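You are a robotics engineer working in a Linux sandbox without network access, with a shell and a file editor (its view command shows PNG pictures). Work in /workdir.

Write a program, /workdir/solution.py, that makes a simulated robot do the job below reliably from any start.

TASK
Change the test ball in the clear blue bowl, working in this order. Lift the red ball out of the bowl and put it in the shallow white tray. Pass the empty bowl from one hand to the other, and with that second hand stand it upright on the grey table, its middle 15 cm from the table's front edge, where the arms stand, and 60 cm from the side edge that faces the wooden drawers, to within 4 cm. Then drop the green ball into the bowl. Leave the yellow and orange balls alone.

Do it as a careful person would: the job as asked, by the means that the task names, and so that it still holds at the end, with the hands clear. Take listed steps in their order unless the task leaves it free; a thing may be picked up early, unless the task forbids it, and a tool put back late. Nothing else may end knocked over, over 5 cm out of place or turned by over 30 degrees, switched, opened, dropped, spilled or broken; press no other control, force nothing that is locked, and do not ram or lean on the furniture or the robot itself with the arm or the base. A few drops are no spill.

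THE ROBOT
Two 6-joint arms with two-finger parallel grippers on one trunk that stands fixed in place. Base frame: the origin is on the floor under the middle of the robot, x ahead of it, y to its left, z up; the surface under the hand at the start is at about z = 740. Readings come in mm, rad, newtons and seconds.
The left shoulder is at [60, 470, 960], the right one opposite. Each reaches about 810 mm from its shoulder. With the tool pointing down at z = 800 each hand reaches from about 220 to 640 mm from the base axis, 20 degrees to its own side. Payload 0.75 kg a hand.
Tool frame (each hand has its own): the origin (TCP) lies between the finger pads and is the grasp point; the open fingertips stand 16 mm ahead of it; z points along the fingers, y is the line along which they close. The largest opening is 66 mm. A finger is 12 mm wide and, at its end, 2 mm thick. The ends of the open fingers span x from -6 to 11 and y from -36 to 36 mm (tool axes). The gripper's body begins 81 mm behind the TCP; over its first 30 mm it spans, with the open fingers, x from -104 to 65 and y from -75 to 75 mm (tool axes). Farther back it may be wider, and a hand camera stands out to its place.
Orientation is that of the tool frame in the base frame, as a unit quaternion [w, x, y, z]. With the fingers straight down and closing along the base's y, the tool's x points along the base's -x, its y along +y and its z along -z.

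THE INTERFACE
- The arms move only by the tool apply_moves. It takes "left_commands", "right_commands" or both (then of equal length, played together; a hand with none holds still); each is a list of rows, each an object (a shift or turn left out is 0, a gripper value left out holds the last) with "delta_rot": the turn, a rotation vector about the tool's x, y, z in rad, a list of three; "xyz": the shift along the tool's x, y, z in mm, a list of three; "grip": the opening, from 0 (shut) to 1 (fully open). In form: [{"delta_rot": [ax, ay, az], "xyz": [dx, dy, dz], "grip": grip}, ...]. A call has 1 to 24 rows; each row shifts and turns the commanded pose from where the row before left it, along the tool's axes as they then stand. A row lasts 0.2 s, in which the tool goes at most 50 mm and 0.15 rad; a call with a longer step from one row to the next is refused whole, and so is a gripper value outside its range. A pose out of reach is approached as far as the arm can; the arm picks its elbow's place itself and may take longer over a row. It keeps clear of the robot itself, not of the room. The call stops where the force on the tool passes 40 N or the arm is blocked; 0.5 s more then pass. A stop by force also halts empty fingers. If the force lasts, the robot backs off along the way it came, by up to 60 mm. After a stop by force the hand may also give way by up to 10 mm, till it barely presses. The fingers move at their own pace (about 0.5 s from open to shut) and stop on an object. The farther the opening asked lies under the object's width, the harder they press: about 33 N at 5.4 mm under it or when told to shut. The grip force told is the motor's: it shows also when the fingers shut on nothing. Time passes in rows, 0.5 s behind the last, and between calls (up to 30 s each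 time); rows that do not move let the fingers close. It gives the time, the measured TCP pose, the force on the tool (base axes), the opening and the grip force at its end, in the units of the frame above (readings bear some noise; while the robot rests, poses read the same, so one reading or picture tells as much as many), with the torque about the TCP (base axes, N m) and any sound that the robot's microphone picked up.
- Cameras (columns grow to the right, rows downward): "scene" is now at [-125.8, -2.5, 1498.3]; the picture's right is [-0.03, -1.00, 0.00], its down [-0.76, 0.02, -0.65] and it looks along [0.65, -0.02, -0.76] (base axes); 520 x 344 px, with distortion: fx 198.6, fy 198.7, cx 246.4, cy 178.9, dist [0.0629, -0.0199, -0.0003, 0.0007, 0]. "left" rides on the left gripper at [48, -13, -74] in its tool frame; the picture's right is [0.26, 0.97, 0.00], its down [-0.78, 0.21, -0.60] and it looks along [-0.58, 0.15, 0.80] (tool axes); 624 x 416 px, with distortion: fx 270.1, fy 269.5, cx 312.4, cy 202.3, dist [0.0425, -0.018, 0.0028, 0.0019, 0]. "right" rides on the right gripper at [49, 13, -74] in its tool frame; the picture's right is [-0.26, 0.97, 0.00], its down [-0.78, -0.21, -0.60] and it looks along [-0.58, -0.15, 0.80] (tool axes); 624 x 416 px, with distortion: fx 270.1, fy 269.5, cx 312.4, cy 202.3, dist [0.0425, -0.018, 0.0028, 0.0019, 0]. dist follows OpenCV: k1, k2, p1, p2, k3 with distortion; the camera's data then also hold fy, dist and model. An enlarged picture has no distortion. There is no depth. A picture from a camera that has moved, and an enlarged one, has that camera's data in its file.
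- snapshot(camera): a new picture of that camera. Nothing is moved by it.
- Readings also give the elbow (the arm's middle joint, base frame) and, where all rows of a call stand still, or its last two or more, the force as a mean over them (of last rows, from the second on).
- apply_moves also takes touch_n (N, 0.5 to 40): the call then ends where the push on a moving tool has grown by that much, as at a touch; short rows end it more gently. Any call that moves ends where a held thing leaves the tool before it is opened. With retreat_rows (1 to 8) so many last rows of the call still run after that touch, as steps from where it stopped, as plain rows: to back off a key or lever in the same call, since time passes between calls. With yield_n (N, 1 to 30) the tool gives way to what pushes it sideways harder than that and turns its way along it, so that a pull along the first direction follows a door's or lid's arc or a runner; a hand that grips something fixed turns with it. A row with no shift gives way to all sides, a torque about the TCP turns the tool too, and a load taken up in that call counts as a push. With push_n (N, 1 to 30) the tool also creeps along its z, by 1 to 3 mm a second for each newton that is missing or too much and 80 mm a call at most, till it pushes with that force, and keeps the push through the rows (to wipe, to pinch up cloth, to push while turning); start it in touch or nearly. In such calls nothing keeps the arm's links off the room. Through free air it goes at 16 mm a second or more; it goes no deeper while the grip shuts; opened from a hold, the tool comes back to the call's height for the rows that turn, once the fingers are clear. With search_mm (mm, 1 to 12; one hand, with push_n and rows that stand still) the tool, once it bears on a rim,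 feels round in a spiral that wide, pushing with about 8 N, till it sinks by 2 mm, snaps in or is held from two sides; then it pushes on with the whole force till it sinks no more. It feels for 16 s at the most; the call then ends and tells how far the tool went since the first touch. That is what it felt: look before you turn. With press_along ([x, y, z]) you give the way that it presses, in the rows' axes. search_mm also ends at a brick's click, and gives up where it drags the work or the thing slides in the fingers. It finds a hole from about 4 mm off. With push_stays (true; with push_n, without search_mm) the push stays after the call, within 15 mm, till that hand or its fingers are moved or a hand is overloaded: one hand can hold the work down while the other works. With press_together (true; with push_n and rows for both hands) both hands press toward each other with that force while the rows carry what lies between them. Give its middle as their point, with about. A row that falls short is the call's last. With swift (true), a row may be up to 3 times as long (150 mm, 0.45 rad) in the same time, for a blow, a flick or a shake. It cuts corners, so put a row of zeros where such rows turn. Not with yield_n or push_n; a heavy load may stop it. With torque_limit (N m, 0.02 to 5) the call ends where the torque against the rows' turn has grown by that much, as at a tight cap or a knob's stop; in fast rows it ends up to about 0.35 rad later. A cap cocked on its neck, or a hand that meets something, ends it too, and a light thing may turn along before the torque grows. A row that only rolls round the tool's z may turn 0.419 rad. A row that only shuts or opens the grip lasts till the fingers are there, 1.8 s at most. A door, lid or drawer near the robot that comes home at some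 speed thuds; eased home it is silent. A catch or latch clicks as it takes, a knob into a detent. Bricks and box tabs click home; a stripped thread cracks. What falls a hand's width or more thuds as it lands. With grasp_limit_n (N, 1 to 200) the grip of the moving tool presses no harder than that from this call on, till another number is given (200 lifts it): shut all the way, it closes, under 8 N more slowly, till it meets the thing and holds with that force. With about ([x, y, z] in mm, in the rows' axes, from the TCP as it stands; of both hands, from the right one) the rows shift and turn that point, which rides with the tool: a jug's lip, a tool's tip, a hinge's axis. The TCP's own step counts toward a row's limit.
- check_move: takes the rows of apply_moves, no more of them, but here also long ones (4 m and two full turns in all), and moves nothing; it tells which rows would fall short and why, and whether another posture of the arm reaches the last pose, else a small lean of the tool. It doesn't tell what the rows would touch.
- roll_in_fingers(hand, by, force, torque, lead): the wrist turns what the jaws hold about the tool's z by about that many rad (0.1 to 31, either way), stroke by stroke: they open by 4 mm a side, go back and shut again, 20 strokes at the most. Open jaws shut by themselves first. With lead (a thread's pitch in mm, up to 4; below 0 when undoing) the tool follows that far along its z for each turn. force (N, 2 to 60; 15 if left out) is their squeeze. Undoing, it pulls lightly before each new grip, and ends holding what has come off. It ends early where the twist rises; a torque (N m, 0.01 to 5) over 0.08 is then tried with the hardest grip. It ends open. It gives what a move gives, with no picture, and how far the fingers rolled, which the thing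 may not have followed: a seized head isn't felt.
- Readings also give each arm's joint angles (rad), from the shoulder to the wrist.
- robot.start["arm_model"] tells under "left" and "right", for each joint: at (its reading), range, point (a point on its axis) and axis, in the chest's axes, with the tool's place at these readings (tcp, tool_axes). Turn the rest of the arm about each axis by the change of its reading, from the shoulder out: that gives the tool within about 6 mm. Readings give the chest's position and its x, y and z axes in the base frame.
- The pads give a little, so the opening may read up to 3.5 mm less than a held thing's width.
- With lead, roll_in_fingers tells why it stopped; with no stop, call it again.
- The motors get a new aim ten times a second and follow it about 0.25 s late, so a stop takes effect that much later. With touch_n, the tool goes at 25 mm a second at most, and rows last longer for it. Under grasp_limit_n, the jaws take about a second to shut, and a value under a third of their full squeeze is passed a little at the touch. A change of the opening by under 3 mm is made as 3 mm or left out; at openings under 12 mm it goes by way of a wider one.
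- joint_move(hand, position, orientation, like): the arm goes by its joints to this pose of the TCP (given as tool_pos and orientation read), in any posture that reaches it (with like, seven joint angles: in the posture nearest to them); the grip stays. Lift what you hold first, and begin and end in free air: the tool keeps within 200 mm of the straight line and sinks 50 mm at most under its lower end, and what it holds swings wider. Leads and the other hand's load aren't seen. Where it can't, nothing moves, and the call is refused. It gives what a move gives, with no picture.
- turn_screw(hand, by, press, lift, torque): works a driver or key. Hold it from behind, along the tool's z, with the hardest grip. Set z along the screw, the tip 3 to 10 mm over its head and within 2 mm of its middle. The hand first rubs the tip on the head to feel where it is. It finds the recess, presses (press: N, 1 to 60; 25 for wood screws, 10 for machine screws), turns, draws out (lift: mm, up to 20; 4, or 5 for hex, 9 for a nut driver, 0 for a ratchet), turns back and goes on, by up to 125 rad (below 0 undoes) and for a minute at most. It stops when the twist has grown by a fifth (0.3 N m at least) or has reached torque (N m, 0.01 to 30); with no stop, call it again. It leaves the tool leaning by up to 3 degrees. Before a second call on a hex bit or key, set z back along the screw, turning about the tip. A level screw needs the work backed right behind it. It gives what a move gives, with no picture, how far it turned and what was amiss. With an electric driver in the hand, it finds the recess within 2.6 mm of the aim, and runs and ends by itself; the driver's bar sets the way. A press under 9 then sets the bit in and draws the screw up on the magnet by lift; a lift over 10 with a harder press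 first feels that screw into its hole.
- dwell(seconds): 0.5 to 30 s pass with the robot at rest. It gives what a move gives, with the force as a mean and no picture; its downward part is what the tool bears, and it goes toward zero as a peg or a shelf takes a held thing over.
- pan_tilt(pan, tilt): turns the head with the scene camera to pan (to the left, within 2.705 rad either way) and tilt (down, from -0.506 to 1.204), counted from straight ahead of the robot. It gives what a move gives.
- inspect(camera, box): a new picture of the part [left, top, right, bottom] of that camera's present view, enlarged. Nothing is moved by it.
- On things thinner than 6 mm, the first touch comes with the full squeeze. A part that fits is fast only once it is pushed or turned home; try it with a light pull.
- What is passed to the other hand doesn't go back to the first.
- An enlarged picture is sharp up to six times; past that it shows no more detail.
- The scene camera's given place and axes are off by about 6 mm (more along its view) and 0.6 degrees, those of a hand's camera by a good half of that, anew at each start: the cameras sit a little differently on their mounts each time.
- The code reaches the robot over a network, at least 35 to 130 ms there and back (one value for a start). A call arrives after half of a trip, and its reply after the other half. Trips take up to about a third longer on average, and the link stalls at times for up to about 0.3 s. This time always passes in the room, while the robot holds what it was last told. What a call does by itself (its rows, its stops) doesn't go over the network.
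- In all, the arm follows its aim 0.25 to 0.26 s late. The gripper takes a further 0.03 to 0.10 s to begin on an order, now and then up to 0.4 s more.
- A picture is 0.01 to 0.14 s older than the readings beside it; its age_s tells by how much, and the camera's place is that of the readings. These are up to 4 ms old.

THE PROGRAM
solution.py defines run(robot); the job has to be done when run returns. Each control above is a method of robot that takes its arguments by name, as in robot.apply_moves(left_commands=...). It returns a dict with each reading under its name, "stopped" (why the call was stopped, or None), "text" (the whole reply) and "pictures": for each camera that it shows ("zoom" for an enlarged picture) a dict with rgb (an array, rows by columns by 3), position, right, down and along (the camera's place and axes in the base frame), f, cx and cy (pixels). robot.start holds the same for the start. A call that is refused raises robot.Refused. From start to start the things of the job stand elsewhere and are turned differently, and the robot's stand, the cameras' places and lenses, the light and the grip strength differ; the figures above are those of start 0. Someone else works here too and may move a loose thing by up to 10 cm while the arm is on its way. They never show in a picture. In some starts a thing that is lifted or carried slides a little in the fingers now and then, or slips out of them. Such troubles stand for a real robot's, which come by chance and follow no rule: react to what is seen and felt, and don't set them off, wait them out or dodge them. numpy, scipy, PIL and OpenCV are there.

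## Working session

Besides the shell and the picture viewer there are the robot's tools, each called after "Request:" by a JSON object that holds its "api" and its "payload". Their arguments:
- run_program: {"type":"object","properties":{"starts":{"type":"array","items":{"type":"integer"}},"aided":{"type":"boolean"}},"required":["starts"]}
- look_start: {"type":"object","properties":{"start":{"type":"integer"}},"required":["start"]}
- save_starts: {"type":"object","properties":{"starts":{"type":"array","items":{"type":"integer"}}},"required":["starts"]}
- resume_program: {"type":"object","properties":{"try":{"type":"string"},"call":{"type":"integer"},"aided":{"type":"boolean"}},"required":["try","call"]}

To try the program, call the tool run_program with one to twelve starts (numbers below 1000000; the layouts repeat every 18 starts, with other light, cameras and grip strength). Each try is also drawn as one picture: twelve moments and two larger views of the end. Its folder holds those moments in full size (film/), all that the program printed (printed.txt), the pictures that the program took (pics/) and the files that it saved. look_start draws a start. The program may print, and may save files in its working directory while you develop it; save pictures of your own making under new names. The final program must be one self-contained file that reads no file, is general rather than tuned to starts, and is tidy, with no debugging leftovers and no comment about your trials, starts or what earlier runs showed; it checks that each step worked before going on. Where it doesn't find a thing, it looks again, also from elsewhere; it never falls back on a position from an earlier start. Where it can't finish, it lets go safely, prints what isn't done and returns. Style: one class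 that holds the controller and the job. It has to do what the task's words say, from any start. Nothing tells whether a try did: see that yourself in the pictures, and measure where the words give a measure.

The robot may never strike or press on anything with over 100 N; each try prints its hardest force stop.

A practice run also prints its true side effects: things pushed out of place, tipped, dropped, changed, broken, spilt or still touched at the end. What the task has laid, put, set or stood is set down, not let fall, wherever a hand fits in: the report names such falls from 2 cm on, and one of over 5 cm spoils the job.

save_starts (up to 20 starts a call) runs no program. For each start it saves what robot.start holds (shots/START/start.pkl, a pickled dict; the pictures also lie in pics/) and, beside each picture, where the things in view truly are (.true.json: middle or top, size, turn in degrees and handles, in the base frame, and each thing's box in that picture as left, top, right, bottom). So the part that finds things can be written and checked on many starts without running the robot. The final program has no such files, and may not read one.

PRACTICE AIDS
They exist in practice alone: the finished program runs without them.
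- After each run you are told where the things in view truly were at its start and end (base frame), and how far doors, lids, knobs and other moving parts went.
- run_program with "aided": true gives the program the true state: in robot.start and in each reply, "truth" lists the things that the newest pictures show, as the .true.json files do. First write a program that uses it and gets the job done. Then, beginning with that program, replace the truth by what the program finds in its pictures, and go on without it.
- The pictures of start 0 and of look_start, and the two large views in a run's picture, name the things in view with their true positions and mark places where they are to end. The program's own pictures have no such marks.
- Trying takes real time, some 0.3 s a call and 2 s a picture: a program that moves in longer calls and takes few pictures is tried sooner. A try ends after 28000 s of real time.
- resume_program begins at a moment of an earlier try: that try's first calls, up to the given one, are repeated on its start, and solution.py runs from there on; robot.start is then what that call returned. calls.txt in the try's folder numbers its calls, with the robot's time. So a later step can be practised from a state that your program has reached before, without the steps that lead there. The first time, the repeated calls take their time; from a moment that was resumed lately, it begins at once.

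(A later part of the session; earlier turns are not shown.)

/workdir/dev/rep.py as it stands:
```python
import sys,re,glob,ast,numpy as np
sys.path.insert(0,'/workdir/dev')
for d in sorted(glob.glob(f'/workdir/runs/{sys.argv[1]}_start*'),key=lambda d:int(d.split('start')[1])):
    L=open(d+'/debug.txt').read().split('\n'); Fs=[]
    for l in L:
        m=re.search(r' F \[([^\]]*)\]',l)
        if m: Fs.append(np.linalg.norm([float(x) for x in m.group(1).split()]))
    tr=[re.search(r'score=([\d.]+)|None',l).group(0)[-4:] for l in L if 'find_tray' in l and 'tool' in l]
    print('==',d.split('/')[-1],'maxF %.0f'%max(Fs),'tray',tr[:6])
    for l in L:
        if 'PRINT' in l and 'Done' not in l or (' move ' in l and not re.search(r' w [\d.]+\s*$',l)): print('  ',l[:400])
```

Request:
{"api": "run_program", "payload": {"starts": [7,9,11,12,13,14,15,16,17], "aided": true}}

```text
start 7: the program ran to its end; ended at 287 s after 240 calls; force stops 0; side effects: none; picture: runs/013_start7/film.png
truly, at the start (base frame, mm): ball middle [460.0, 90.0, 757.0], turned -90.0 degrees; ball tray middle [460.0, -70.0, 752.0], turned -90.0 degrees; bowl middle [460.0, 90.0, 778.0], turned -90.0 degrees; table front strip top [420.0, 218.0, 740.0], turned -90.0 degrees; ball middle [520.0, 200.0, 753.0], turned -90.0 degrees; ball middle [442.0, -110.0, 757.0], turned -90.0 degrees; ball middle [478.0, -110.0, 757.0], turned -90.0 degrees
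truly, at the end (base frame, mm): ball middle [456.0, -38.0, 757.0], turned -164.0 degrees; ball tray middle [458.0, -66.0, 752.0], turned -89.0 degrees; bowl middle [440.0, 208.0, 778.0], turned -69.0 degrees; table front strip top [420.0, 218.0, 740.0], turned -90.0 degrees; ball middle [441.0, 209.0, 757.0], turned 169.0 degrees; ball middle [440.0, -106.0, 757.0], turned -90.0 degrees; ball middle [476.0, -106.0, 757.0], turned -90.0 degrees
Setback: the bowl isn't where it was seen
Setback: the fingers didn't get round the green ball
Done; the bowl stands 7 mm from its mark.

start 9: the program ran to its end; ended at 160 s after 122 calls; force stops 0; side effects: none; picture: runs/013_start9/film.png
truly, at the start (base frame, mm): ball middle [460.0, 76.0, 757.0], turned -90.0 degrees; ball tray middle [460.0, -84.0, 752.0], turned -90.0 degrees; bowl middle [460.0, 76.0, 778.0], turned -90.0 degrees; table front strip top [420.0, 118.0, 740.0], turned -90.0 degrees; ball middle [461.0, 256.0, 753.0], turned -141.0 degrees; ball middle [442.0, -124.0, 757.0], turned -90.0 degrees; ball middle [478.0, -124.0, 757.0], turned -90.0 degrees
truly, at the end (base frame, mm): ball middle [460.0, -65.0, 757.0], turned -150.0 degrees; ball tray middle [459.0, -83.0, 752.0], turned -90.0 degrees; bowl middle [431.0, 109.0, 778.0], turned -82.0 degrees; table front strip top [420.0, 118.0, 740.0], turned -90.0 degrees; ball middle [430.0, 108.0, 757.0], turned -156.0 degrees; ball middle [441.0, -123.0, 757.0], turned -90.0 degrees; ball middle [477.0, -123.0, 757.0], turned -90.0 degrees
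Done; the bowl stands 2 mm from its mark.

start 11: the program ran to its end; ended at 155 s after 123 calls; force stops 0; side effects: none; picture: runs/013_start11/film.png
truly, at the start (base frame, mm): ball middle [410.0, 144.0, 757.0], turned -90.0 degrees; ball tray middle [410.0, -16.0, 752.0], turned -90.0 degrees; bowl middle [410.0, 144.0, 778.0], turned -90.0 degrees; table front strip top [370.0, 168.0, 740.0], turned -90.0 degrees; ball middle [393.0, 287.0, 753.0], turned 20.0 degrees; ball middle [392.0, -56.0, 757.0], turned -90.0 degrees; ball middle [428.0, -56.0, 757.0], turned -90.0 degrees
truly, at the end (base frame, mm): ball middle [413.0, 13.0, 757.0], turned 28.0 degrees; ball tray middle [410.0, -15.0, 752.0], turned -90.0 degrees; bowl middle [384.0, 158.0, 778.0], turned -100.0 degrees; table front strip top [370.0, 168.0, 740.0], turned -90.0 degrees; ball middle [387.0, 158.0, 757.0], turned 35.0 degrees; ball middle [392.0, -55.0, 757.0], turned -90.0 degrees; ball middle [428.0, -55.0, 757.0], turned -90.0 degrees
Done; the bowl stands 2 mm from its mark.

start 12: the program ran to its end; ended at 159 s after 123 calls; force stops 0; side effects: none; picture: runs/013_start12/film.png
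truly, at the start (base frame, mm): ball middle [460.0, 109.0, 757.0], turned -90.0 degrees; ball tray middle [460.0, -51.0, 752.0], turned -90.0 degrees; bowl middle [460.0, 109.0, 778.0], turned -90.0 degrees; table front strip top [420.0, 168.0, 740.0], turned -90.0 degrees; ball middle [447.0, 291.0, 753.0], turned -52.0 degrees; ball middle [442.0, -91.0, 757.0], turned -90.0 degrees; ball middle [478.0, -91.0, 757.0], turned -90.0 degrees
truly, at the end (base frame, mm): ball middle [461.0, -20.0, 757.0], turned 27.0 degrees; ball tray middle [460.0, -46.0, 752.0], turned -89.0 degrees; bowl middle [438.0, 160.0, 778.0], turned -100.0 degrees; table front strip top [420.0, 168.0, 740.0], turned -90.0 degrees; ball middle [438.0, 161.0, 757.0], turned -82.0 degrees; ball middle [441.0, -88.0, 757.0], turned -89.0 degrees; ball middle [477.0, -87.0, 757.0], turned -89.0 degrees
Done; the bowl stands 4 mm from its mark.

start 13: the program ran to its end; ended at 164 s after 133 calls; force stops 0; side effects: none; picture: runs/013_start13/film.png
truly, at the start (base frame, mm): ball middle [460.0, -111.0, 757.0], turned -90.0 degrees; ball tray middle [460.0, -271.0, 752.0], turned -90.0 degrees; bowl middle [460.0, -111.0, 778.0], turned -90.0 degrees; table front strip top [420.0, 118.0, 740.0], turned -90.0 degrees; ball middle [533.0, 107.0, 753.0], turned -21.0 degrees; ball middle [442.0, -311.0, 757.0], turned -90.0 degrees; ball middle [478.0, -311.0, 757.0], turned -90.0 degrees
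truly, at the end (base frame, mm): ball middle [452.0, -243.0, 757.0], turned 151.0 degrees; ball tray middle [459.0, -271.0, 752.0], turned -90.0 degrees; bowl middle [431.0, 107.0, 778.0], turned -103.0 degrees; table front strip top [420.0, 118.0, 740.0], turned -90.0 degrees; ball middle [431.0, 106.0, 757.0], turned -97.0 degrees; ball middle [441.0, -311.0, 757.0], turned -90.0 degrees; ball middle [477.0, -311.0, 757.0], turned -90.0 degrees
Done; the bowl stands 5 mm from its mark.

start 14: the program ran to its end; ended at 186 s after 147 calls; force stops 0; side effects: none; picture: runs/013_start14/film.png
truly, at the start (base frame, mm): ball middle [460.0, -195.0, 757.0], turned -90.0 degrees; ball tray middle [460.0, -355.0, 752.0], turned -90.0 degrees; bowl middle [460.0, -195.0, 778.0], turned -90.0 degrees; table front strip top [420.0, 168.0, 740.0], turned -90.0 degrees; ball middle [492.0, 0.0, 753.0], turned -17.0 degrees; ball middle [442.0, -395.0, 757.0], turned -90.0 degrees; ball middle [478.0, -395.0, 757.0], turned -90.0 degrees
truly, at the end (base frame, mm): ball middle [459.0, -340.0, 757.0], turned -45.0 degrees; ball tray middle [460.0, -355.0, 752.0], turned -90.0 degrees; bowl middle [435.0, 162.0, 778.0], turned -101.0 degrees; table front strip top [420.0, 168.0, 740.0], turned -90.0 degrees; ball middle [433.0, 161.0, 757.0], turned -14.0 degrees; ball middle [442.0, -395.0, 757.0], turned -90.0 degrees; ball middle [478.0, -395.0, 757.0], turned -90.0 degrees
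Done; the bowl stands 2 mm from its mark.

start 15: the program ran to its end; ended at 154 s after 124 calls; force stops 0; side effects: none; picture: runs/013_start15/film.png
truly, at the start (base frame, mm): ball middle [410.0, -60.0, 757.0], turned -90.0 degrees; ball tray middle [410.0, -220.0, 752.0], turned -90.0 degrees; bowl middle [410.0, -60.0, 778.0], turned -90.0 degrees; table front strip top [370.0, 168.0, 740.0], turned -90.0 degrees; ball middle [479.0, 111.0, 753.0], turned -73.0 degrees; ball middle [392.0, -260.0, 757.0], turned -90.0 degrees; ball middle [428.0, -260.0, 757.0], turned -90.0 degrees
truly, at the end (base frame, mm): ball middle [407.0, -199.0, 757.0], turned 133.0 degrees; ball tray middle [407.0, -222.0, 752.0], turned -90.0 degrees; bowl middle [381.0, 161.0, 778.0], turned -97.0 degrees; table front strip top [370.0, 168.0, 740.0], turned -90.0 degrees; ball middle [381.0, 161.0, 757.0], turned -87.0 degrees; ball middle [389.0, -262.0, 757.0], turned -90.0 degrees; ball middle [425.0, -262.0, 757.0], turned -90.0 degrees
Done; the bowl stands 2 mm from its mark.

start 16: the program ran to its end; ended at 163 s after 140 calls; force stops 0; side effects: none; picture: runs/013_start16/film.png
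truly, at the start (base frame, mm): ball middle [460.0, -144.0, 757.0], turned -90.0 degrees; ball tray middle [460.0, -304.0, 752.0], turned -90.0 degrees; bowl middle [460.0, -144.0, 778.0], turned -90.0 degrees; table front strip top [420.0, 118.0, 740.0], turned -90.0 degrees; ball middle [485.0, -24.0, 753.0], turned 170.0 degrees; ball middle [442.0, -344.0, 757.0], turned -90.0 degrees; ball middle [478.0, -344.0, 757.0], turned -90.0 degrees
truly, at the end (base frame, mm): ball middle [453.0, -279.0, 757.0], turned 151.0 degrees; ball tray middle [460.0, -304.0, 752.0], turned -90.0 degrees; bowl middle [431.0, 109.0, 778.0], turned -97.0 degrees; table front strip top [420.0, 118.0, 740.0], turned -90.0 degrees; ball middle [431.0, 107.0, 757.0], turned 170.0 degrees; ball middle [442.0, -344.0, 757.0], turned -90.0 degrees; ball middle [478.0, -344.0, 757.0], turned -90.0 degrees
Done; the bowl stands 1 mm from its mark.

start 17: the program ran to its end; ended at 152 s after 123 calls; force stops 0; side effects: none; picture: runs/013_start17/film.png
truly, at the start (base frame, mm): ball middle [360.0, -60.0, 757.0], turned -90.0 degrees; ball tray middle [360.0, -220.0, 752.0], turned -90.0 degrees; bowl middle [360.0, -60.0, 778.0], turned -90.0 degrees; table front strip top [320.0, 168.0, 740.0], turned -90.0 degrees; ball middle [435.0, 124.0, 753.0], turned -22.0 degrees; ball middle [378.0, -260.0, 757.0], turned -90.0 degrees; ball middle [342.0, -260.0, 757.0], turned -90.0 degrees; plastic table sheet middle [675.0, 100.0, 741.0], its own corners [[459.0, 612.0, 740.0], [456.0, -430.0, 740.0], [904.0, -429.0, 740.0], [905.0, 437.0, 740.0]], 100% lying open
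truly, at the end (base frame, mm): ball middle [362.0, -212.0, 757.0], turned 132.0 degrees; ball tray middle [357.0, -222.0, 752.0], turned -90.0 degrees; bowl middle [330.0, 160.0, 778.0], turned -104.0 degrees; table front strip top [320.0, 168.0, 740.0], turned -90.0 degrees; ball middle [329.0, 161.0, 757.0], turned -22.0 degrees; ball middle [375.0, -262.0, 757.0], turned -90.0 degrees; ball middle [339.0, -262.0, 757.0], turned -90.0 degrees
Done; the bowl stands 5 mm from its mark.
```

```bash
cd /workdir && wc -l dev/p*.py solution.py && cat dev/p1_head.py && python3 dev/rep.py 013
```

```text
    49 dev/p1_head.py
   351 dev/p2_vision.py
    55 dev/p3_shapes.py
   665 dev/p4_job.py
    63 dev/p9_debug.py
  1183 solution.py
  2366 total
"""Change the test ball in the blue bowl: red ball to the tray, bowl from hand to hand
and onto its mark, green ball into the bowl.

Lengths are in mm. A pose is a pair (position, rotation matrix) in the base frame.
"""
import itertools
from types import SimpleNamespace

import cv2
import numpy as np
from scipy.ndimage import map_coordinates, maximum_filter
from scipy.optimize import least_squares
from scipy.spatial.transform import Rotation

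UP = np.array([0.0, 0.0, 1.0])

# The job.
FROM_FRONT, FROM_SIDE = 150.0, 600.0
TABLE_Z = 740.0
EDGE_ROUNDING = 4.0                     # seen from above and behind, the table ends this much early

# The things.
BALL_R = 13.0
FLOOR = 4.0                             # thickness of the bottoms of bowl and tray
RIM_R, RIM_H = 66.0, 76.0               # middle of the bowl's rim
RING_R, RING_H = 31.5, 4.0              # crease round the bowl's flat bottom
RIM_POINTS = 180
BOWL_WALL = np.array([[31, 3], [39, 12], [47, 27], [55.5, 48], [61.5, 65], [65, RIM_H]])
TRAY_HALF, TRAY_H = np.array([63.5, 43.5]), 24.5
COLOURS = {                             # range of hue, and the RGB mix that shows the ball best
    "red": ((-25, 11), (1, -0.5, -0.5)),
    "orange": ((14, 35), (1, 0, -1)),
    "yellow": ((37, 70), (0.5, 0.5, -1)),
    "green": ((95, 170), (-0.5, 1, -0.5)),
}

# The robot.
SIDE = {"left": 1.0, "right": -1.0}
OTHER = {"left": "right", "right": "left"}
DOWN = np.diag([-1.0, 1.0, -1.0])       # tool axes with the fingers straight down
FULL_OPENING, BALL_OPENING, RIM_OPENING = 66.0, 42.0, 46.0
TIP_Z, WRIST_Z = 16.0, -200.0           # along the tool's z
STRETCH = 594.0                         # farthest that the wrist is sent from the shoulder
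BALL_SEAT = np.array([3.5, 0.0, 8.5])   # middle of a gripped ball, in the tool frame
RIM_LEAN, RIM_DEPTH = 0.3, 12.0         # a grip on the bowl: lean of the wall, TCP below the rim
FRICTION_LAG = 12.0                     # how far the aim has to rise before a lowered hand follows
STANDOFF = 115.0                        # distance from which a hand first looks and approaches
TRAVEL_Z = 872.0                        # TCP height that clears everything on the table
CARRY_H = 42.0                          # the bowl's bottom above the table while it is carried
== 013_start7 maxF 32 tray ['0.55', '0.45', 'None']
   [ 146.7 #121] PRINT Setback: the bowl isn't where it was seen
   [ 237.7 #201] PRINT Setback: the fingers didn't get round the green ball
== 013_start9 maxF 29 tray ['0.54', '0.41']
== 013_start11 maxF 28 tray ['0.63', '0.37']
== 013_start12 maxF 28 tray ['0.64', '0.48']
== 013_start13 maxF 30 tray ['0.49', '0.34', 'None']
== 013_start14 maxF 26 tray ['None', 'None', '0.47', '0.36', 'None']
== 013_start15 maxF 29 tray ['0.59', '0.44']
== 013_start16 maxF 30 tray ['0.67', '0.50']
== 013_start17 maxF 23 tray ['0.58', '0.42']
```

```bash
cd /workdir && cat dev/p4_job.py | sed -n 1,420p
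```

```text
class BowlJob:
    """Controller and job. A step that fails raises RuntimeError; the job then frees the hands,
    looks at the table anew and goes on with whatever is left to do."""

    def __init__(self, robot):
        self.robot = robot
        self.reading = robot.start
        self.aim = {hand: self.pose(hand) for hand in SIDE}
        chest, chest_axes = np.array(robot.start["chest position"]), np.array(robot.start["chest axes"])
        self.shoulder = {hand: chest + np.array(robot.start["arm_model"][hand]["point"][1]) @ chest_axes
                         for hand in SIDE}
        self.told_mount = {}        # each hand's camera in the tool frame, as the robot tells it
        for hand in SIDE:
            view, (position, axes) = make_view(robot.start["pictures"][hand]), self.pose(hand)
            self.told_mount[hand] = (view.position - position) @ axes, axes.T @ view.axes
        self.mount = {}             # the same, as measured against the fingertips
        self.head = None            # the scene camera
        self.head_shift = np.zeros(3)
        self.stretch = STRETCH
        self.misses = []            # grips on balls that failed: (hand, ball's place, tool axes)
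        self.things = {}            # where the things were last seen
        self.front = None           # the table's edges: (outward normal, its product with a point on the edge)
        self.side = None
        self.held = {hand: None for hand in SIDE}
        self.second_hand = None     # the hand that the bowl has been passed to

    # ------------------------------------------------------------ moving

    def pose(self, hand):
        w, x, y, z = self.reading[hand + "_orientation"]
        return np.array(self.reading[hand + "_tool_pos"], float), Rotation.from_quat([x, y, z, w]).as_matrix()

    def opening(self, hand):
        return self.reading[hand + "_grip_width"]

    def strain(self, hand, pose):
        """How hard it is for the arm to reach a pose: 0 if easy, infinite if out of reach."""
        position, axes = pose
        arm = position + WRIST_Z * axes[:, 2] - self.shoulder[hand]
        length, ahead = np.linalg.norm(arm), -swing(axes[:, 2], -UP) @ axes[:, 0]
        twist = np.arccos(np.clip(unit(at_height(arm, 0)) @ ahead, -1, 1))
        if length > self.stretch or np.hypot(*arm[:2]) < 170 or twist > 2.45:
            return np.inf
        return (max(length - 540, 0) / 25) ** 2 + 0.4 * twist ** 2

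    def rows_to(self, hand, target, stride):
        """Rows from the aim to target along a straight line. The hand twists by way of its easy
        heading, never through the end of the last joint's range."""
        easy = -0.7 * SIDE[hand]

        def lean_and_twist(axes):
            lean = swing(-UP, axes[:, 2])
            level = turn(-easy * UP) @ lean.T @ axes @ DOWN
            return np.r_[turn_vector(lean)[:2], np.arctan2(level[1, 0], level[0, 0])]

        position, axes = self.aim[hand]
        shift, start = target[0] - position, lean_and_twist(axes)
        change = lean_and_twist(target[1]) - start
        angle = np.linalg.norm(change[:2]) + abs(change[2])
        count = int(np.ceil(max(np.linalg.norm(shift) / stride, angle / min(0.13, stride / 150), 1)))
        rows = []
        for k in range(1, count + 1):
            lean_x, lean_y, twist = start + change * k / count
            following = turn([lean_x, lean_y, 0]) @ tool_axes(easy + twist)
            rows.append({"xyz": (shift @ axes / count).tolist(), "delta_rot": turn_vector(axes.T @ following).tolist()})
            axes = following
        self.aim[hand] = target
        return rows

    def play(self, hand, rows):
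        for first in range(0, len(rows), 24):
            self.reading = self.robot.apply_moves(**{hand + "_commands": rows[first:first + 24]})
            trouble = self.reading["stopped"]
            if not trouble and "out of reach" in self.reading["text"]:
                trouble, self.stretch = "out of reach", max(self.stretch - 10, STRETCH - 30)
            if trouble:
                self.aim[hand] = self.pose(hand)
                raise RuntimeError(f"the {hand} hand was stopped: {trouble}")

    def move(self, hand, *targets, stride=30.0):
        if self.held[hand]:
            stride = min(stride, 18.0)
        self.play(hand, [row for target in targets for row in self.rows_to(hand, target, stride)] + [{}])

    def nudge(self, hand, target, stride=12.0):
        """Move the aim by what the hand is short of target, which takes up the joints' lag."""
        (position, axes), (aim, aim_axes) = self.pose(hand), self.aim[hand]
        self.move(hand, (aim + target[0] - position, target[1] @ axes.T @ aim_axes), stride=stride)

    def settle(self, hand, target, tolerance=3.0):
        for _ in range(3):
            if np.linalg.norm(target[0] - self.pose(hand)[0]) > tolerance:
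                self.nudge(hand, target)

    def travel(self, hand, target):
        """Go to target above the things on the table."""
        (position, axes), way = self.aim[hand], []
        if position[2] < TRAVEL_Z:
            way.append((at_height(position, TRAVEL_Z), axes))
        if target[0][2] < TRAVEL_Z:
            way.append((at_height(target[0], TRAVEL_Z), target[1]))
        self.move(hand, *way, target)

    def withdraw(self, hand, distance):
        """Rise till the fingers are off whatever they rest on, then back out along them."""
        (position, axes), aim_axes = self.pose(hand), self.aim[hand][1]
        for rise in (14, 21, 28):
            if self.pose(hand)[0][2] < position[2] + 3:
                self.move(hand, (at_height(self.aim[hand][0], position[2] + rise), aim_axes), stride=12.0)
        self.move(hand, (self.aim[hand][0] - distance * axes[:, 2], aim_axes), stride=12.0)

    def lower(self, hand, height):
        """Bring down what the hand holds, about that high above its support, till it rests."""
        position, axes = self.pose(hand)
        rest = position - height * UP
        self.settle(hand, (rest + min(14, height) * UP, axes), 4.0)
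        stalls, following = 0, False
        while self.aim[hand][0][2] > rest[2] - 40:
            before = self.pose(hand)[0][2]
            self.move(hand, (self.aim[hand][0] - 4 * UP, self.aim[hand][1]))
            sunk = before - self.pose(hand)[0][2]
            following = following or sunk > 2.5
            stalls = stalls + 1 if sunk < 1.8 else 0
            if stalls >= (2 if following else 6):
                self.move(hand, (at_height(self.aim[hand][0], self.pose(hand)[0][2] + 3), self.aim[hand][1]))
                return
        raise RuntimeError(f"the {hand} hand felt no support under its load")

    def set_opening(self, hand, opening):
        self.play(hand, [{"grip": opening / FULL_OPENING}, {}])

    def grasp(self, hand, name):
        self.set_opening(hand, 0.0)
        self.held[hand] = name
        self.check_grip(hand)

    def grips(self, hand):
        low, high = (0.5, 8) if self.held[hand] == "bowl" else (2 * BALL_R - 7, 2 * BALL_R + 3)
        return self.held[hand] is not None and low < self.opening(hand) < high

    def check_grip(self, hand):
        if not self.grips(hand):
            raise RuntimeError(f"the {hand} hand doesn't hold the {self.held[hand]} (opening {self.opening(hand)})")

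    def release(self, hand, opening):
        self.held[hand] = None
        widths = np.linspace(self.opening(hand), opening, 5)[1:]
        self.play(hand, [{"grip": float(width) / FULL_OPENING} for width in widths] + [{}])

    def park(self, hand):
        """Move the hand up and aside, out of the scene camera's way."""
        target = np.array([390, 340 * SIDE[hand], 1050.0]), tool_axes(-0.35 * SIDE[hand])
        if np.linalg.norm(target[0] - self.aim[hand][0]) > 1:
            self.travel(hand, target)

    # ------------------------------------------------------------ seeing

    def calibrate(self, hand, picture):
        view = make_view(picture)
        view.position, view.axes = self.told_mount[hand]
        mount = fit_mount(view, self.opening(hand))
        if mount is not None:
            self.mount[hand] = mount

    def look(self, hand):
        """A picture of the hand's camera, placed by its measured mount."""
        view = make_view(self.robot.snapshot(camera=hand)["pictures"][hand])
        offset, axes = self.told_mount[hand]
        tool_turn = view.axes @ axes.T
        view.tool = view.position - tool_turn @ offset, tool_turn
        offset, axes = self.mount[hand]
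        view.position, view.axes = view.tool[0] + tool_turn @ offset, tool_turn @ axes
        hide_fingers(view, view.tool, self.opening(hand))
        return view

    def head_view(self, low, high):
        """An enlarged picture of the part of the table between low and high."""
        pixels = project(self.head, grid(*zip(low[:2], high[:2]), (TABLE_Z, TABLE_Z + 110)))
        size = np.array(self.head.rgb.shape[1::-1])
        box = np.r_[np.clip(pixels.min(0), 0, size - 40), np.clip(pixels.max(0), 40, size)]
        view = make_view(self.robot.inspect(camera="scene", box=[int(v) for v in box])["pictures"]["zoom"])
        view.position += self.head_shift
        return view

    def bowl_view(self, rim, span):
        return self.head_view(rim - span - RIM_R, rim + span + RIM_R)

    def view_pose(self, hand, point, yaw):
        """A pose from which the hand's camera has point between the open fingers, or None."""
        away = unit(at_height(point - self.shoulder[hand], 0))
        for lean in (0.0, 0.15, 0.3, 0.45, 0.6):
            axes = turn(lean * np.cross(away, UP)) @ tool_axes(yaw)
            pose = point - axes @ [-55, 0, 160], axes
            if self.strain(hand, pose) < 6:
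                return pose
        return None

    def look_from(self, hand, pose):
        self.set_opening(hand, FULL_OPENING)
        self.travel(hand, pose)
        return self.look(hand)

    @staticmethod
    def lying_balls(view, colour, floor):
        """Balls that lie on the table, or on a floor that high above it, placed by that height."""
        balls = []
        for ball in find_balls(view, colour):
            centre = on_plane(view, ball.ray, TABLE_Z + floor + BALL_R)
            ratio = np.linalg.norm(ball.centre - view.position) / np.linalg.norm(centre - view.position)
            if 0.75 < ratio < 1.3 and 100 < centre[0] < 850 and abs(centre[1]) < 800:
                balls.append(SimpleNamespace(centre=centre, score=ball.score))
        return balls

    def collect(self, view, low, high, found):
        """Add to found what the view shows, and keep the better sight of each thing."""
        middle, span = (np.array(low) + high) / 2, (np.array(high) - low) / 2
        sights = [("bowl", find_bowl_at_height(view, standing_bowl(middle).rim, span)), ("tray", find_tray(view, low, high))]
        sights += [(colour, ball) for colour in COLOURS for ball in self.lying_balls(view, colour, FLOOR / 2)]
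        for name, thing in sights:
            if thing and (name not in found or thing.score > found[name].score):
                found[name] = thing

    def survey(self):
        """Find all things with the scene camera, and with the hands' cameras what it doesn't show."""
        for hand in SIDE:
            self.park(hand)
        found, needed = {}, {"bowl", "tray", "red", "green"} - set(self.held.values())
        for y, always in ((-300, True), (180, True), (600, False)):
            if always or needed - set(found):
                low, high = (190, y - 320), (700, y + 320)
                self.collect(self.head_view(low, high), low, high, found)
        spots = [place_of(self.things[name]) for name in sorted(needed - set(found)) if name in self.things]
        spots += [np.array([x, y, TABLE_Z]) for x in (430, 300) for y in (100, -130, 350, -350)]
        for spot in spots:
            missing, hand = needed - set(found), "left" if spot[1] > 0 else "right"
            pose = self.view_pose(hand, at_height(spot, TABLE_Z + RIM_H), -0.7 * SIDE[hand])
            if missing and pose and not self.held[hand]:
                seen = {}
                self.collect(self.look_from(hand, pose), spot[:2] - 180, spot[:2] + 180, seen)
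                found = {**seen, **found}
                self.park(hand)
        self.things.update(found)
        if needed - set(found):
            raise RuntimeError("not found: " + ", ".join(sorted(needed - set(found))))
        for colour in set(COLOURS) & set(found):
            inside = self.in_bowl(colour) or self.in_tray(colour)
            self.things[colour].centre[2] = TABLE_Z + BALL_R + FLOOR * inside

    def scale_head(self):
        """Correct the scene camera's distance from the table by the bowl's known size."""
        rim = self.things["bowl"].rim
        view = self.bowl_view(rim, 50)
        bowl = find_bowl(view, rim, UP, (20, 20), 24)
        if bowl is None:
            raise RuntimeError("the bowl isn't where it was seen")
        self.head_shift += on_plane(view, unit(bowl.rim - view.position), TABLE_Z + RIM_H) - bowl.rim

    def measure_side_edge(self):
        for x in (450, 600, 330):
            anchor, outward = np.array([x, 0, TABLE_Z]), np.array([0, -1.0, 0])
            view = self.head_view((x - 230, -780), (x + 230, -220))
            edge = find_edge(view, anchor, outward, (220, 780), 420, 0.25)
            if edge:
                self.side = edge.normal, edge.normal @ anchor + edge.distance
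                return
        raise RuntimeError("the table's side edge wasn't found")

    def measure_front_edge(self):
        """The robot's stand can hide this edge from the scene camera. So a hand's camera looks
        back at it, with the bowl in view as level and landmark."""
        outward = np.cross(self.side[0], UP)
        near = "left" if self.things["bowl"].rim[1] > 0 else "right"
        for yaw, hand in itertools.product((2.1, 2.5, 1.7), (near, OTHER[near])):
            rim = self.things["bowl"].rim
            pose = self.view_pose(hand, rim, -yaw * SIDE[hand])
            if pose is None:
                continue
            view = self.look_from(hand, pose)
            seen = find_bowl(view, rim, UP, (120, 120))
            self.park(hand)
            landmark = find_bowl_at_height(self.bowl_view(rim, 120), rim, (120, 120))
            if landmark:
                self.things["bowl"] = landmark
            if not seen or not landmark or level_distance(seen.rim, landmark.rim) > 45 or level_distance(rim, landmark.rim) > 6:
                continue
            level = swing(seen.axis, UP)
            view.position, view.axes = landmark.rim + level @ (view.position - seen.rim), level @ view.axes
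            edge = find_edge(view, landmark.rim, outward, (45, 360), 600, 0.25)
            if edge:
                self.front = outward, outward @ landmark.rim + edge.distance + EDGE_ROUNDING
                return
        raise RuntimeError("the table's front edge wasn't found")

    def ball_in_hand(self, hand):
        """The middle of the held ball in the tool frame."""
        self.check_grip(hand)
        view = self.look(hand)
        for ball in find_balls(view, self.held[hand]):
            seat = (ball.centre - view.tool[0]) @ view.tool[1]
            if np.linalg.norm(seat - BALL_SEAT) < 20:
                return seat
        return BALL_SEAT

    def held_bowl(self, hand, in_hand):
        """The held bowl as the scene camera shows it; if that is hidden, as the arm reckons it."""
        self.check_grip(hand)
        position, axes = self.pose(hand)
        reckoned = SimpleNamespace(rim=position + axes @ in_hand.rim, axis=axes @ in_hand.axis)
        return find_bowl(self.bowl_view(reckoned.rim, 50), reckoned.rim, reckoned.axis, (44, 44), 24, 0.2) or reckoned

    # ------------------------------------------------------------ the state of the job

    def hand_with(self, name):
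        return next((hand for hand in SIDE if self.held[hand] == name), None)

    def in_bowl(self, colour):
        return not self.hand_with(colour) and level_distance(self.things[colour].centre, self.things["bowl"].rim) < RING_R + 6

    def in_tray(self, colour):
        return not self.hand_with(colour) and tray_inset(self.things["tray"], self.things[colour].centre) > 0

    def mark(self):
        """The place asked for the bowl."""
        edges = np.array([self.front[0][:2], self.side[0][:2]])
        return at_height(np.linalg.solve(edges, [self.front[1] - FROM_FRONT, self.side[1] - FROM_SIDE]), TABLE_Z)

    def bowl_stands(self):
        bowl = self.things["bowl"]
        return self.second_hand and level_distance(bowl.rim, self.mark()) < 24 and bowl.axis[2] > 0.97

    def left_to_do(self):
        """The steps that are not done, in their order."""
        known = self.front and {"bowl", "tray", "red", "green"} <= set(self.things)
        done = {"put the red ball in the tray": known and self.in_tray("red"),
                "pass the bowl to the other hand": self.second_hand,
                "stand the bowl on its mark": known and self.bowl_stands(),
                "drop the green ball into the bowl": known and self.in_bowl("green")}
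        return [step for step in done if not done[step]]

    def room(self, points, *but):
        """Distance, seen from above, from points to the nearest thing or edge of the table."""
        gaps = [limit - points @ normal for normal, limit in (self.front, self.side)]
        for name, thing in self.things.items():
            if name == "tray" and name not in but:
                gaps.append(-tray_inset(thing, points))
            elif name not in but:
                gaps.append(level_distance(points, place_of(thing)) - (RIM_R if name == "bowl" else BALL_R))
        return np.min(gaps, 0)

    def free_spot(self, colour):
        """A spot for that ball in reach of both hands, clear of the things and of the bowl's mark."""
        between = np.array([340, 0, TABLE_Z])
        spots = between + grid(steps(160, 10), steps(200, 10), [0])
        room = np.minimum(self.room(spots, colour), level_distance(spots, self.mark()) - RIM_R)
        return spots[(10 * np.maximum(60 - room, 0) + level_distance(spots, between)).argmin()]

    # ------------------------------------------------------------ the balls

    def ball_grip(self, hand, centre, colour):
        """(cost, axes) of the best way for the hand to reach a ball at centre along its fingers,
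        clear of the other things and with the ball in its camera's sight."""
        points = hand_points(hand, BALL_OPENING) - BALL_SEAT
        backs = np.outer([0, 5, 30, 60, 90], UP)
        sweep = (points - backs[:, None]).reshape(-1, 3)
        shares = np.linspace(0.15, 0.9, 12)[:, None]
        sight = shares[..., None] * (self.mount[hand][0] - BALL_SEAT - backs)
        near = {name: thing for name, thing in self.things.items()
                if name != colour and level_distance(place_of(thing), centre) < 260}
        failed = [axes for who, place, axes in self.misses if who == hand and level_distance(place, centre) < 15]
        options = []
        for yaw, pitch, roll in grid(steps(3.0, 0.26), [-0.3, -0.15, 0, 0.15, 0.3, 0.45, 0.65], steps(0.39, 0.13)):
            axes = tool_axes(yaw, pitch, roll)
            pose = centre - axes @ BALL_SEAT, axes
            cost = max(self.strain(hand, pose), self.strain(hand, backed(pose, STANDOFF)))
            if "tray" in near and tray_inset(near["tray"], centre) > 0:      # the camera sees a corner
                cost += 3 * np.cos(2 * (yaw - near["tray"].angle)) ** 2
            cost += 25 * sum(np.linalg.norm(turn_vector(axes.T @ other)) < 0.6 for other in failed)
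            options.append((cost + 6 * pitch ** 2 + 90 * roll ** 2, axes))
        best = np.inf, None
        for cost, axes in sorted(options, key=lambda option: option[0]):
            if cost >= best[0]:
                break
            gaps = [(points[len(points) // 2:] @ axes.T)[:, 2].min() + BALL_R]
            for name, thing in near.items():
                gaps.append(gap_to(name, thing, centre + sweep @ axes.T).min())
                gaps.append(gap_to(name, thing, centre - np.outer(np.arange(10, 90, 8), axes[:, 2])).min() - BALL_R + 4)
                if name == "bowl":
                    cost += 6 * max(3 - (gap_to(name, thing, centre + sight @ axes.T) - BALL_R * (1 - shares)).min(), 0)
            cost += (max(11 - min(gaps), 0) / 2) ** 2
            if cost < best[0]:
                best = cost, axes
        return best

    def tray_spot(self, colour):
        """The place in the tray that is farthest from its walls and the other balls."""
        tray = self.things["tray"]
        spots = tray.centre + grid(steps(24, 4), steps(8, 4), [FLOOR + BALL_R]) @ turn(tray.angle * UP).T
        gaps = [tray_inset(tray, spots)] + [0.8 * gap_to(name, thing, spots) for name, thing in self.things.items()
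                                            if name in COLOURS and name != colour]
        return spots[(np.min(gaps, 0) + 0.05 * np.minimum(gaps, 60).sum(0)).argmax()]

    def plan_put(self, hand, colour, site):
        """(cost, axes, the ball's middle) for letting go of it in the tray, in the bowl or on the table."""
        if site == "bowl":
            floor = at_height(self.things["bowl"].rim, TABLE_Z + FLOOR + BALL_R)
            choices = [(cost, floor + drop * UP) for cost, drop in ((0, 10), (5, 18), (14, 35))]
        elif site == "tray":
            choices = [(0, self.tray_spot(colour))]
        else:
            choices = [(0, self.free_spot(colour) + BALL_R * UP)]
        plans = [(extra, *self.ball_grip(hand, centre, colour), centre) for extra, centre in choices]
        return min(((extra + cost, axes, centre) for extra, cost, axes, centre in plans), key=lambda plan: plan[0])

    def shift_ball(self, colour, site):
        """Take the ball to the site. Where one hand can pick it up and only the other reaches the
        site, take it to a free spot between them instead."""
        puts = {hand: self.plan_put(hand, colour, site) for hand in SIDE}
        relay_cost = min(put[0] for put in puts.values()) + 40
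```

```bash
cd /workdir && cat dev/p4_job.py | sed -n 420,670p
```

```text
        relay_cost = min(put[0] for put in puts.values()) + 40
        hand = self.hand_with(colour)
        if hand is None:
            picks = {hand: self.ball_grip(hand, self.things[colour].centre, colour) for hand in SIDE}
            costs = {hand: picks[hand][0] + min(puts[hand][0], relay_cost) for hand in SIDE}
            hand = min(SIDE, key=costs.get)
            if not np.isfinite(costs[hand]):
                raise RuntimeError(f"the {colour} ball or the {site} is out of reach")
            self.misses.append((hand, self.things[colour].centre, picks[hand][1]))
            self.pick_ball(hand, colour, picks[hand][1])
            self.misses.pop()
        if puts[hand][0] >= relay_cost:
            site, puts[hand] = "table", self.plan_put(hand, colour, "table")
        self.put_ball(hand, site, *puts[hand][1:])

    def pick_ball(self, hand, colour, axes):
        centre = self.things[colour].centre
        self.set_opening(hand, BALL_OPENING)
        self.travel(hand, backed((centre - axes @ BALL_SEAT, axes), STANDOFF))
        for allowed in (42,) + (15,) * 11:
            view = self.look(hand)
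            balls = [ball.centre for ball in find_balls(view, colour) if np.linalg.norm(ball.centre - centre) < allowed]
            if not balls:
                raise RuntimeError(f"the {colour} ball isn't where it was seen")
            centre = balls[0]
            offset = (centre - view.tool[0]) @ view.tool[1] - BALL_SEAT
            if np.all(np.abs(offset) < [2, 3, 2]):
                break
            standoff = 55 if offset[2] > 85 else 24 if offset[2] > 40 or np.hypot(*offset[:2]) > 5.5 else 0
            self.move(hand, (self.aim[hand][0] + view.tool[1] @ (offset - [0, 0, standoff]), self.aim[hand][1]), stride=12.0)
        else:
            raise RuntimeError(f"the fingers didn't get round the {colour} ball")
        self.grasp(hand, colour)
        self.withdraw(hand, 90)
        self.check_grip(hand)

    def site_shift(self, hand, site, shift, span):
        """How far the hand's camera shows the tray or the bowl from its noted place. It is sought
        within span of the given shift."""
        view, known = self.look(hand), self.things[site]
        place = place_of(known) + shift
        if site == "bowl":
            seen = find_bowl(view, place, UP, (span, span))
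        else:
            seen = find_tray(view, place - span, place + span, known.angle + steps(0.2, 0.05), 0.1 + span / 200)
        if seen is None:
            raise RuntimeError(f"the {site} isn't where it was seen")
        return place_of(seen) - place_of(known)

    def put_ball(self, hand, site, axes, centre):
        if axes is None:
            raise RuntimeError(f"there is no place for the ball in the {hand} hand's reach")
        shift = np.zeros(3)
        self.travel(hand, backed((centre - axes @ BALL_SEAT, axes), STANDOFF + 50 * (site == "tray")))
        if site != "table":
            shift = self.site_shift(hand, site, shift, 44)
        self.nudge(hand, backed((centre + shift - axes @ BALL_SEAT, axes), 70))
        if site != "table":
            shift = self.site_shift(hand, site, shift, 18)
        position = centre + shift - axes @ self.ball_in_hand(hand)
        if site == "bowl":
            self.settle(hand, (position, axes))
        else:
            self.nudge(hand, (position + 16 * UP, axes))
            self.lower(hand, self.pose(hand)[0][2] - position[2])
        self.check_grip(hand)
        self.release(hand, BALL_OPENING - 4)
        self.withdraw(hand, 80)

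    # ------------------------------------------------------------ the bowl

    def best_rim_grip(self, hand, bowl, pitch):
        """(cost, azimuth) of the easiest grip with that pitch."""
        def cost(azimuth):
            pose = rim_grip(hand, bowl, azimuth, pitch)
            return (max(self.strain(hand, pose), self.strain(hand, backed(pose, STANDOFF)))
                    + 4 * (azimuth - SIDE[hand] * np.pi / 2) ** 2)

        return min((cost(azimuth), azimuth) for azimuth in SIDE[hand] * np.arange(0.8, 2.8, 0.15))

    def plan_pass(self):
        """Which hand takes the bowl first, the pitch of both grips, and where and along which line
        the hands meet. The pitches differ so that the grippers' bodies pass each other."""
        start, mark = self.things["bowl"].rim, self.mark()
        pitches = np.arange(-2, 4) * 0.27
        picks = {(hand, pitch): self.best_rim_grip(hand, standing_bowl(start), pitch)[0] for hand in SIDE for pitch in pitches}
        puts = {(hand, pitch): self.best_rim_grip(hand, standing_bowl(mark), pitch)[0] for hand in SIDE for pitch in pitches}
        pairs = sorted((picks[first, one] + puts[OTHER[first], two] + 8 * (one ** 2 + two ** 2) + (two > one), first, one, two)
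                       for first in SIDE for one in pitches for two in pitches if 0.5 < abs(one - two) < 0.9)
        best = np.inf, None
        for base_cost, first, one, two in pairs[:4]:
            for spot in grid(np.arange(305, 520, 20), np.arange(-120, 150, 20), [TABLE_Z]):
                way = np.vstack([np.linspace(start, spot, 12)[4:], np.linspace(spot, mark, 12)[:-4]])
                cost = (base_cost + (level_distance(start, spot) + level_distance(spot, mark)) / 100
                        + (max(62 - self.room(way, "bowl").min(), 0) / 12) ** 2
                        + (max(85 - self.room(spot, "bowl"), 0) / 12) ** 2)
                if cost >= best[0]:
                    continue
                bowl = standing_bowl(spot, CARRY_H)
                for skew in (0.0, -0.3, 0.3):
                    azimuth = SIDE[first] * np.pi / 2 + skew
                    taking = rim_grip(OTHER[first], bowl, azimuth + np.pi, two)
                    total = (cost + 3 * skew ** 2 + self.strain(first, rim_grip(first, bowl, azimuth, one))
                             + max(self.strain(OTHER[first], taking), self.strain(OTHER[first], backed(taking, STANDOFF))))
                    if total < best[0]:
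                        best = total, (first, one, two, spot, azimuth)
        if best[1] is None:
            raise RuntimeError("the bowl is out of reach")
        return best[1]

    def take_rim(self, hand, bowl, azimuth, pitch):
        """Close the hand on the bowl's wall. Returns the bowl in the tool frame."""
        self.set_opening(hand, RIM_OPENING)
        self.travel(hand, backed(rim_grip(hand, bowl, azimuth, pitch), STANDOFF))
        for span, tilt_doubt in ((40, 0.08),) + ((12, 0.03),) * 7:
            view = self.look(hand)
            bowl = find_bowl(view, bowl.rim, bowl.axis, (span, span), 12, tilt_doubt)
            if bowl is None:
                raise RuntimeError(f"the {hand} hand doesn't see the bowl where it was")
            target = rim_grip(hand, bowl, azimuth, pitch)
            offset = (target[0] - view.tool[0]) @ view.tool[1]
            if np.all(np.abs(offset) < [7, 3.5, 4.5]):
                break
            self.nudge(hand, backed(target, 45 if offset[2] > 80 or np.hypot(*offset[:2]) > 16 else 0))
        else:
            raise RuntimeError(f"the {hand} hand didn't get round the bowl's rim")
        self.grasp(hand, "bowl")
        return SimpleNamespace(rim=(bowl.rim - view.tool[0]) @ view.tool[1], axis=bowl.axis @ view.tool[1])

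    def lift_bowl(self, hand, pitch):
        bowl = standing_bowl(self.things["bowl"].rim)
        in_hand = self.take_rim(hand, bowl, self.best_rim_grip(hand, bowl, pitch)[1], pitch)
        self.move(hand, (self.pose(hand)[0] + (CARRY_H + FRICTION_LAG) * UP, self.aim[hand][1]), stride=10.0)
        return in_hand

    def carry_bowl(self, hand, in_hand, place, azimuth, tolerance):
        """Hold the bowl upright above place, from the side of azimuth. Returns it as last seen."""
        goal, bowl = standing_bowl(place, CARRY_H).rim, self.held_bowl(hand, in_hand)
        for _ in range(4):
            position, axes = self.pose(hand)
            lever, change = axes @ in_hand.rim, swing(bowl.axis, UP)
            side = -change @ lever
            change = turn((azimuth - np.arctan2(side[1], side[0])) * UP) @ change
            self.nudge(hand, (position + goal - bowl.rim + lever - change @ lever, change @ axes), stride=18.0)
            bowl = self.held_bowl(hand, in_hand)
            if level_distance(bowl.rim, goal) < tolerance and abs(bowl.rim[2] - goal[2]) < 12 and bowl.axis[2] > 0.998:
                break
        return bowl

    def pass_bowl(self):
        first, first_pitch, second_pitch, spot, azimuth = self.plan_pass()
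        second = OTHER[first]
        bowl = self.carry_bowl(first, self.lift_bowl(first, first_pitch), spot, azimuth, 15)
        in_hand = self.take_rim(second, bowl, azimuth + np.pi, second_pitch)
        self.check_grip(first)
        self.second_hand = second
        self.release(first, RIM_OPENING)
        self.withdraw(first, 90)
        self.park(first)
        self.stand_bowl(second, in_hand, second_pitch)

    def restand_bowl(self):
        hand, places = self.second_hand, (self.things["bowl"].rim, self.mark())
        cost, pitch = min((sum(self.best_rim_grip(hand, standing_bowl(place), pitch)[0] for place in places)
                           + 8 * pitch ** 2, pitch) for pitch in np.arange(-1, 4) * 0.27)
        if not np.isfinite(cost):
            raise RuntimeError(f"the bowl is out of the {hand} hand's reach")
        self.stand_bowl(hand, self.lift_bowl(hand, pitch), pitch)

    def stand_bowl(self, hand, in_hand, pitch):
        place = self.mark()
        bowl = self.carry_bowl(hand, in_hand, place, self.best_rim_grip(hand, standing_bowl(place), pitch)[1], 6)
        self.lower(hand, bowl.rim[2] - RIM_H - TABLE_Z)
        self.release(hand, RIM_OPENING)
        self.withdraw(hand, 80)

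    # ------------------------------------------------------------ the job

    def prepare(self):
        for hand in SIDE:
            if hand not in self.mount and self.reading is self.robot.start:
                self.calibrate(hand, self.robot.start["pictures"][hand])
        for hand in SIDE:
            self.park(hand)
            for y in (340, 200, 100):
                if hand not in self.mount:
                    self.travel(hand, (np.array([400, y * SIDE[hand], 900.0]), tool_axes(0)))
                    self.calibrate(hand, self.robot.snapshot(camera=hand)["pictures"][hand])
            self.mount.setdefault(hand, self.told_mount[hand])
        self.reading = self.robot.pan_tilt(pan=-0.1, tilt=0.95)
        self.head = make_view(self.robot.snapshot(camera="scene")["pictures"]["scene"])

    def free_hands(self):
        """Draw both hands back. The bowl is set down first; a ball stays in the hand."""
        for hand in sorted(SIDE, key=lambda hand: (self.grips(hand), hand == self.second_hand)):
            if self.grips(hand) and self.held[hand] == "bowl":
                if not self.grips(OTHER[hand]):
                    self.lower(hand, self.pose(hand)[0][2] + RIM_DEPTH - RIM_H - TABLE_Z)
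                self.release(hand, RIM_OPENING)
            elif not self.grips(hand):
                self.release(hand, BALL_OPENING)
            if self.pose(hand)[0][2] < TRAVEL_Z + 30:
                self.withdraw(hand, min(TRAVEL_Z + 30 - self.pose(hand)[0][2], 90))
            self.park(hand)

    def next_step(self):
        green_in_the_way = level_distance(self.things["green"].centre, self.mark()) < 72 or self.in_bowl("green")
        if self.hand_with("green") and not (self.in_tray("red") and self.bowl_stands()):
            self.shift_ball("green", "table")
        elif not self.in_tray("red"):
            self.shift_ball("red", "tray")
        elif self.bowl_stands():
            self.shift_ball("green", "bowl")
        elif green_in_the_way:
            self.shift_ball("green", "table")
        elif self.second_hand:
            self.restand_bowl()
        else:
            self.pass_bowl()

    def work(self):
        upset = False
        for _ in range(12):
            try:
                if upset:
                    self.free_hands()
                upset = False
                if self.head is None:
                    self.prepare()
                self.survey()
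                if self.front is None:
                    self.scale_head()
                    self.measure_side_edge()
                    self.measure_front_edge()
                if not self.left_to_do():
                    print(f"Done; the bowl stands {level_distance(self.things['bowl'].rim, self.mark()):.0f} mm from its mark.")
                    return
                self.next_step()
            except (RuntimeError, self.robot.Refused) as trouble:
                print("Setback:", trouble)
                upset = True
        print("Not done:", "; ".join(self.left_to_do()))


def run(robot):
    BowlJob(robot).work()
```

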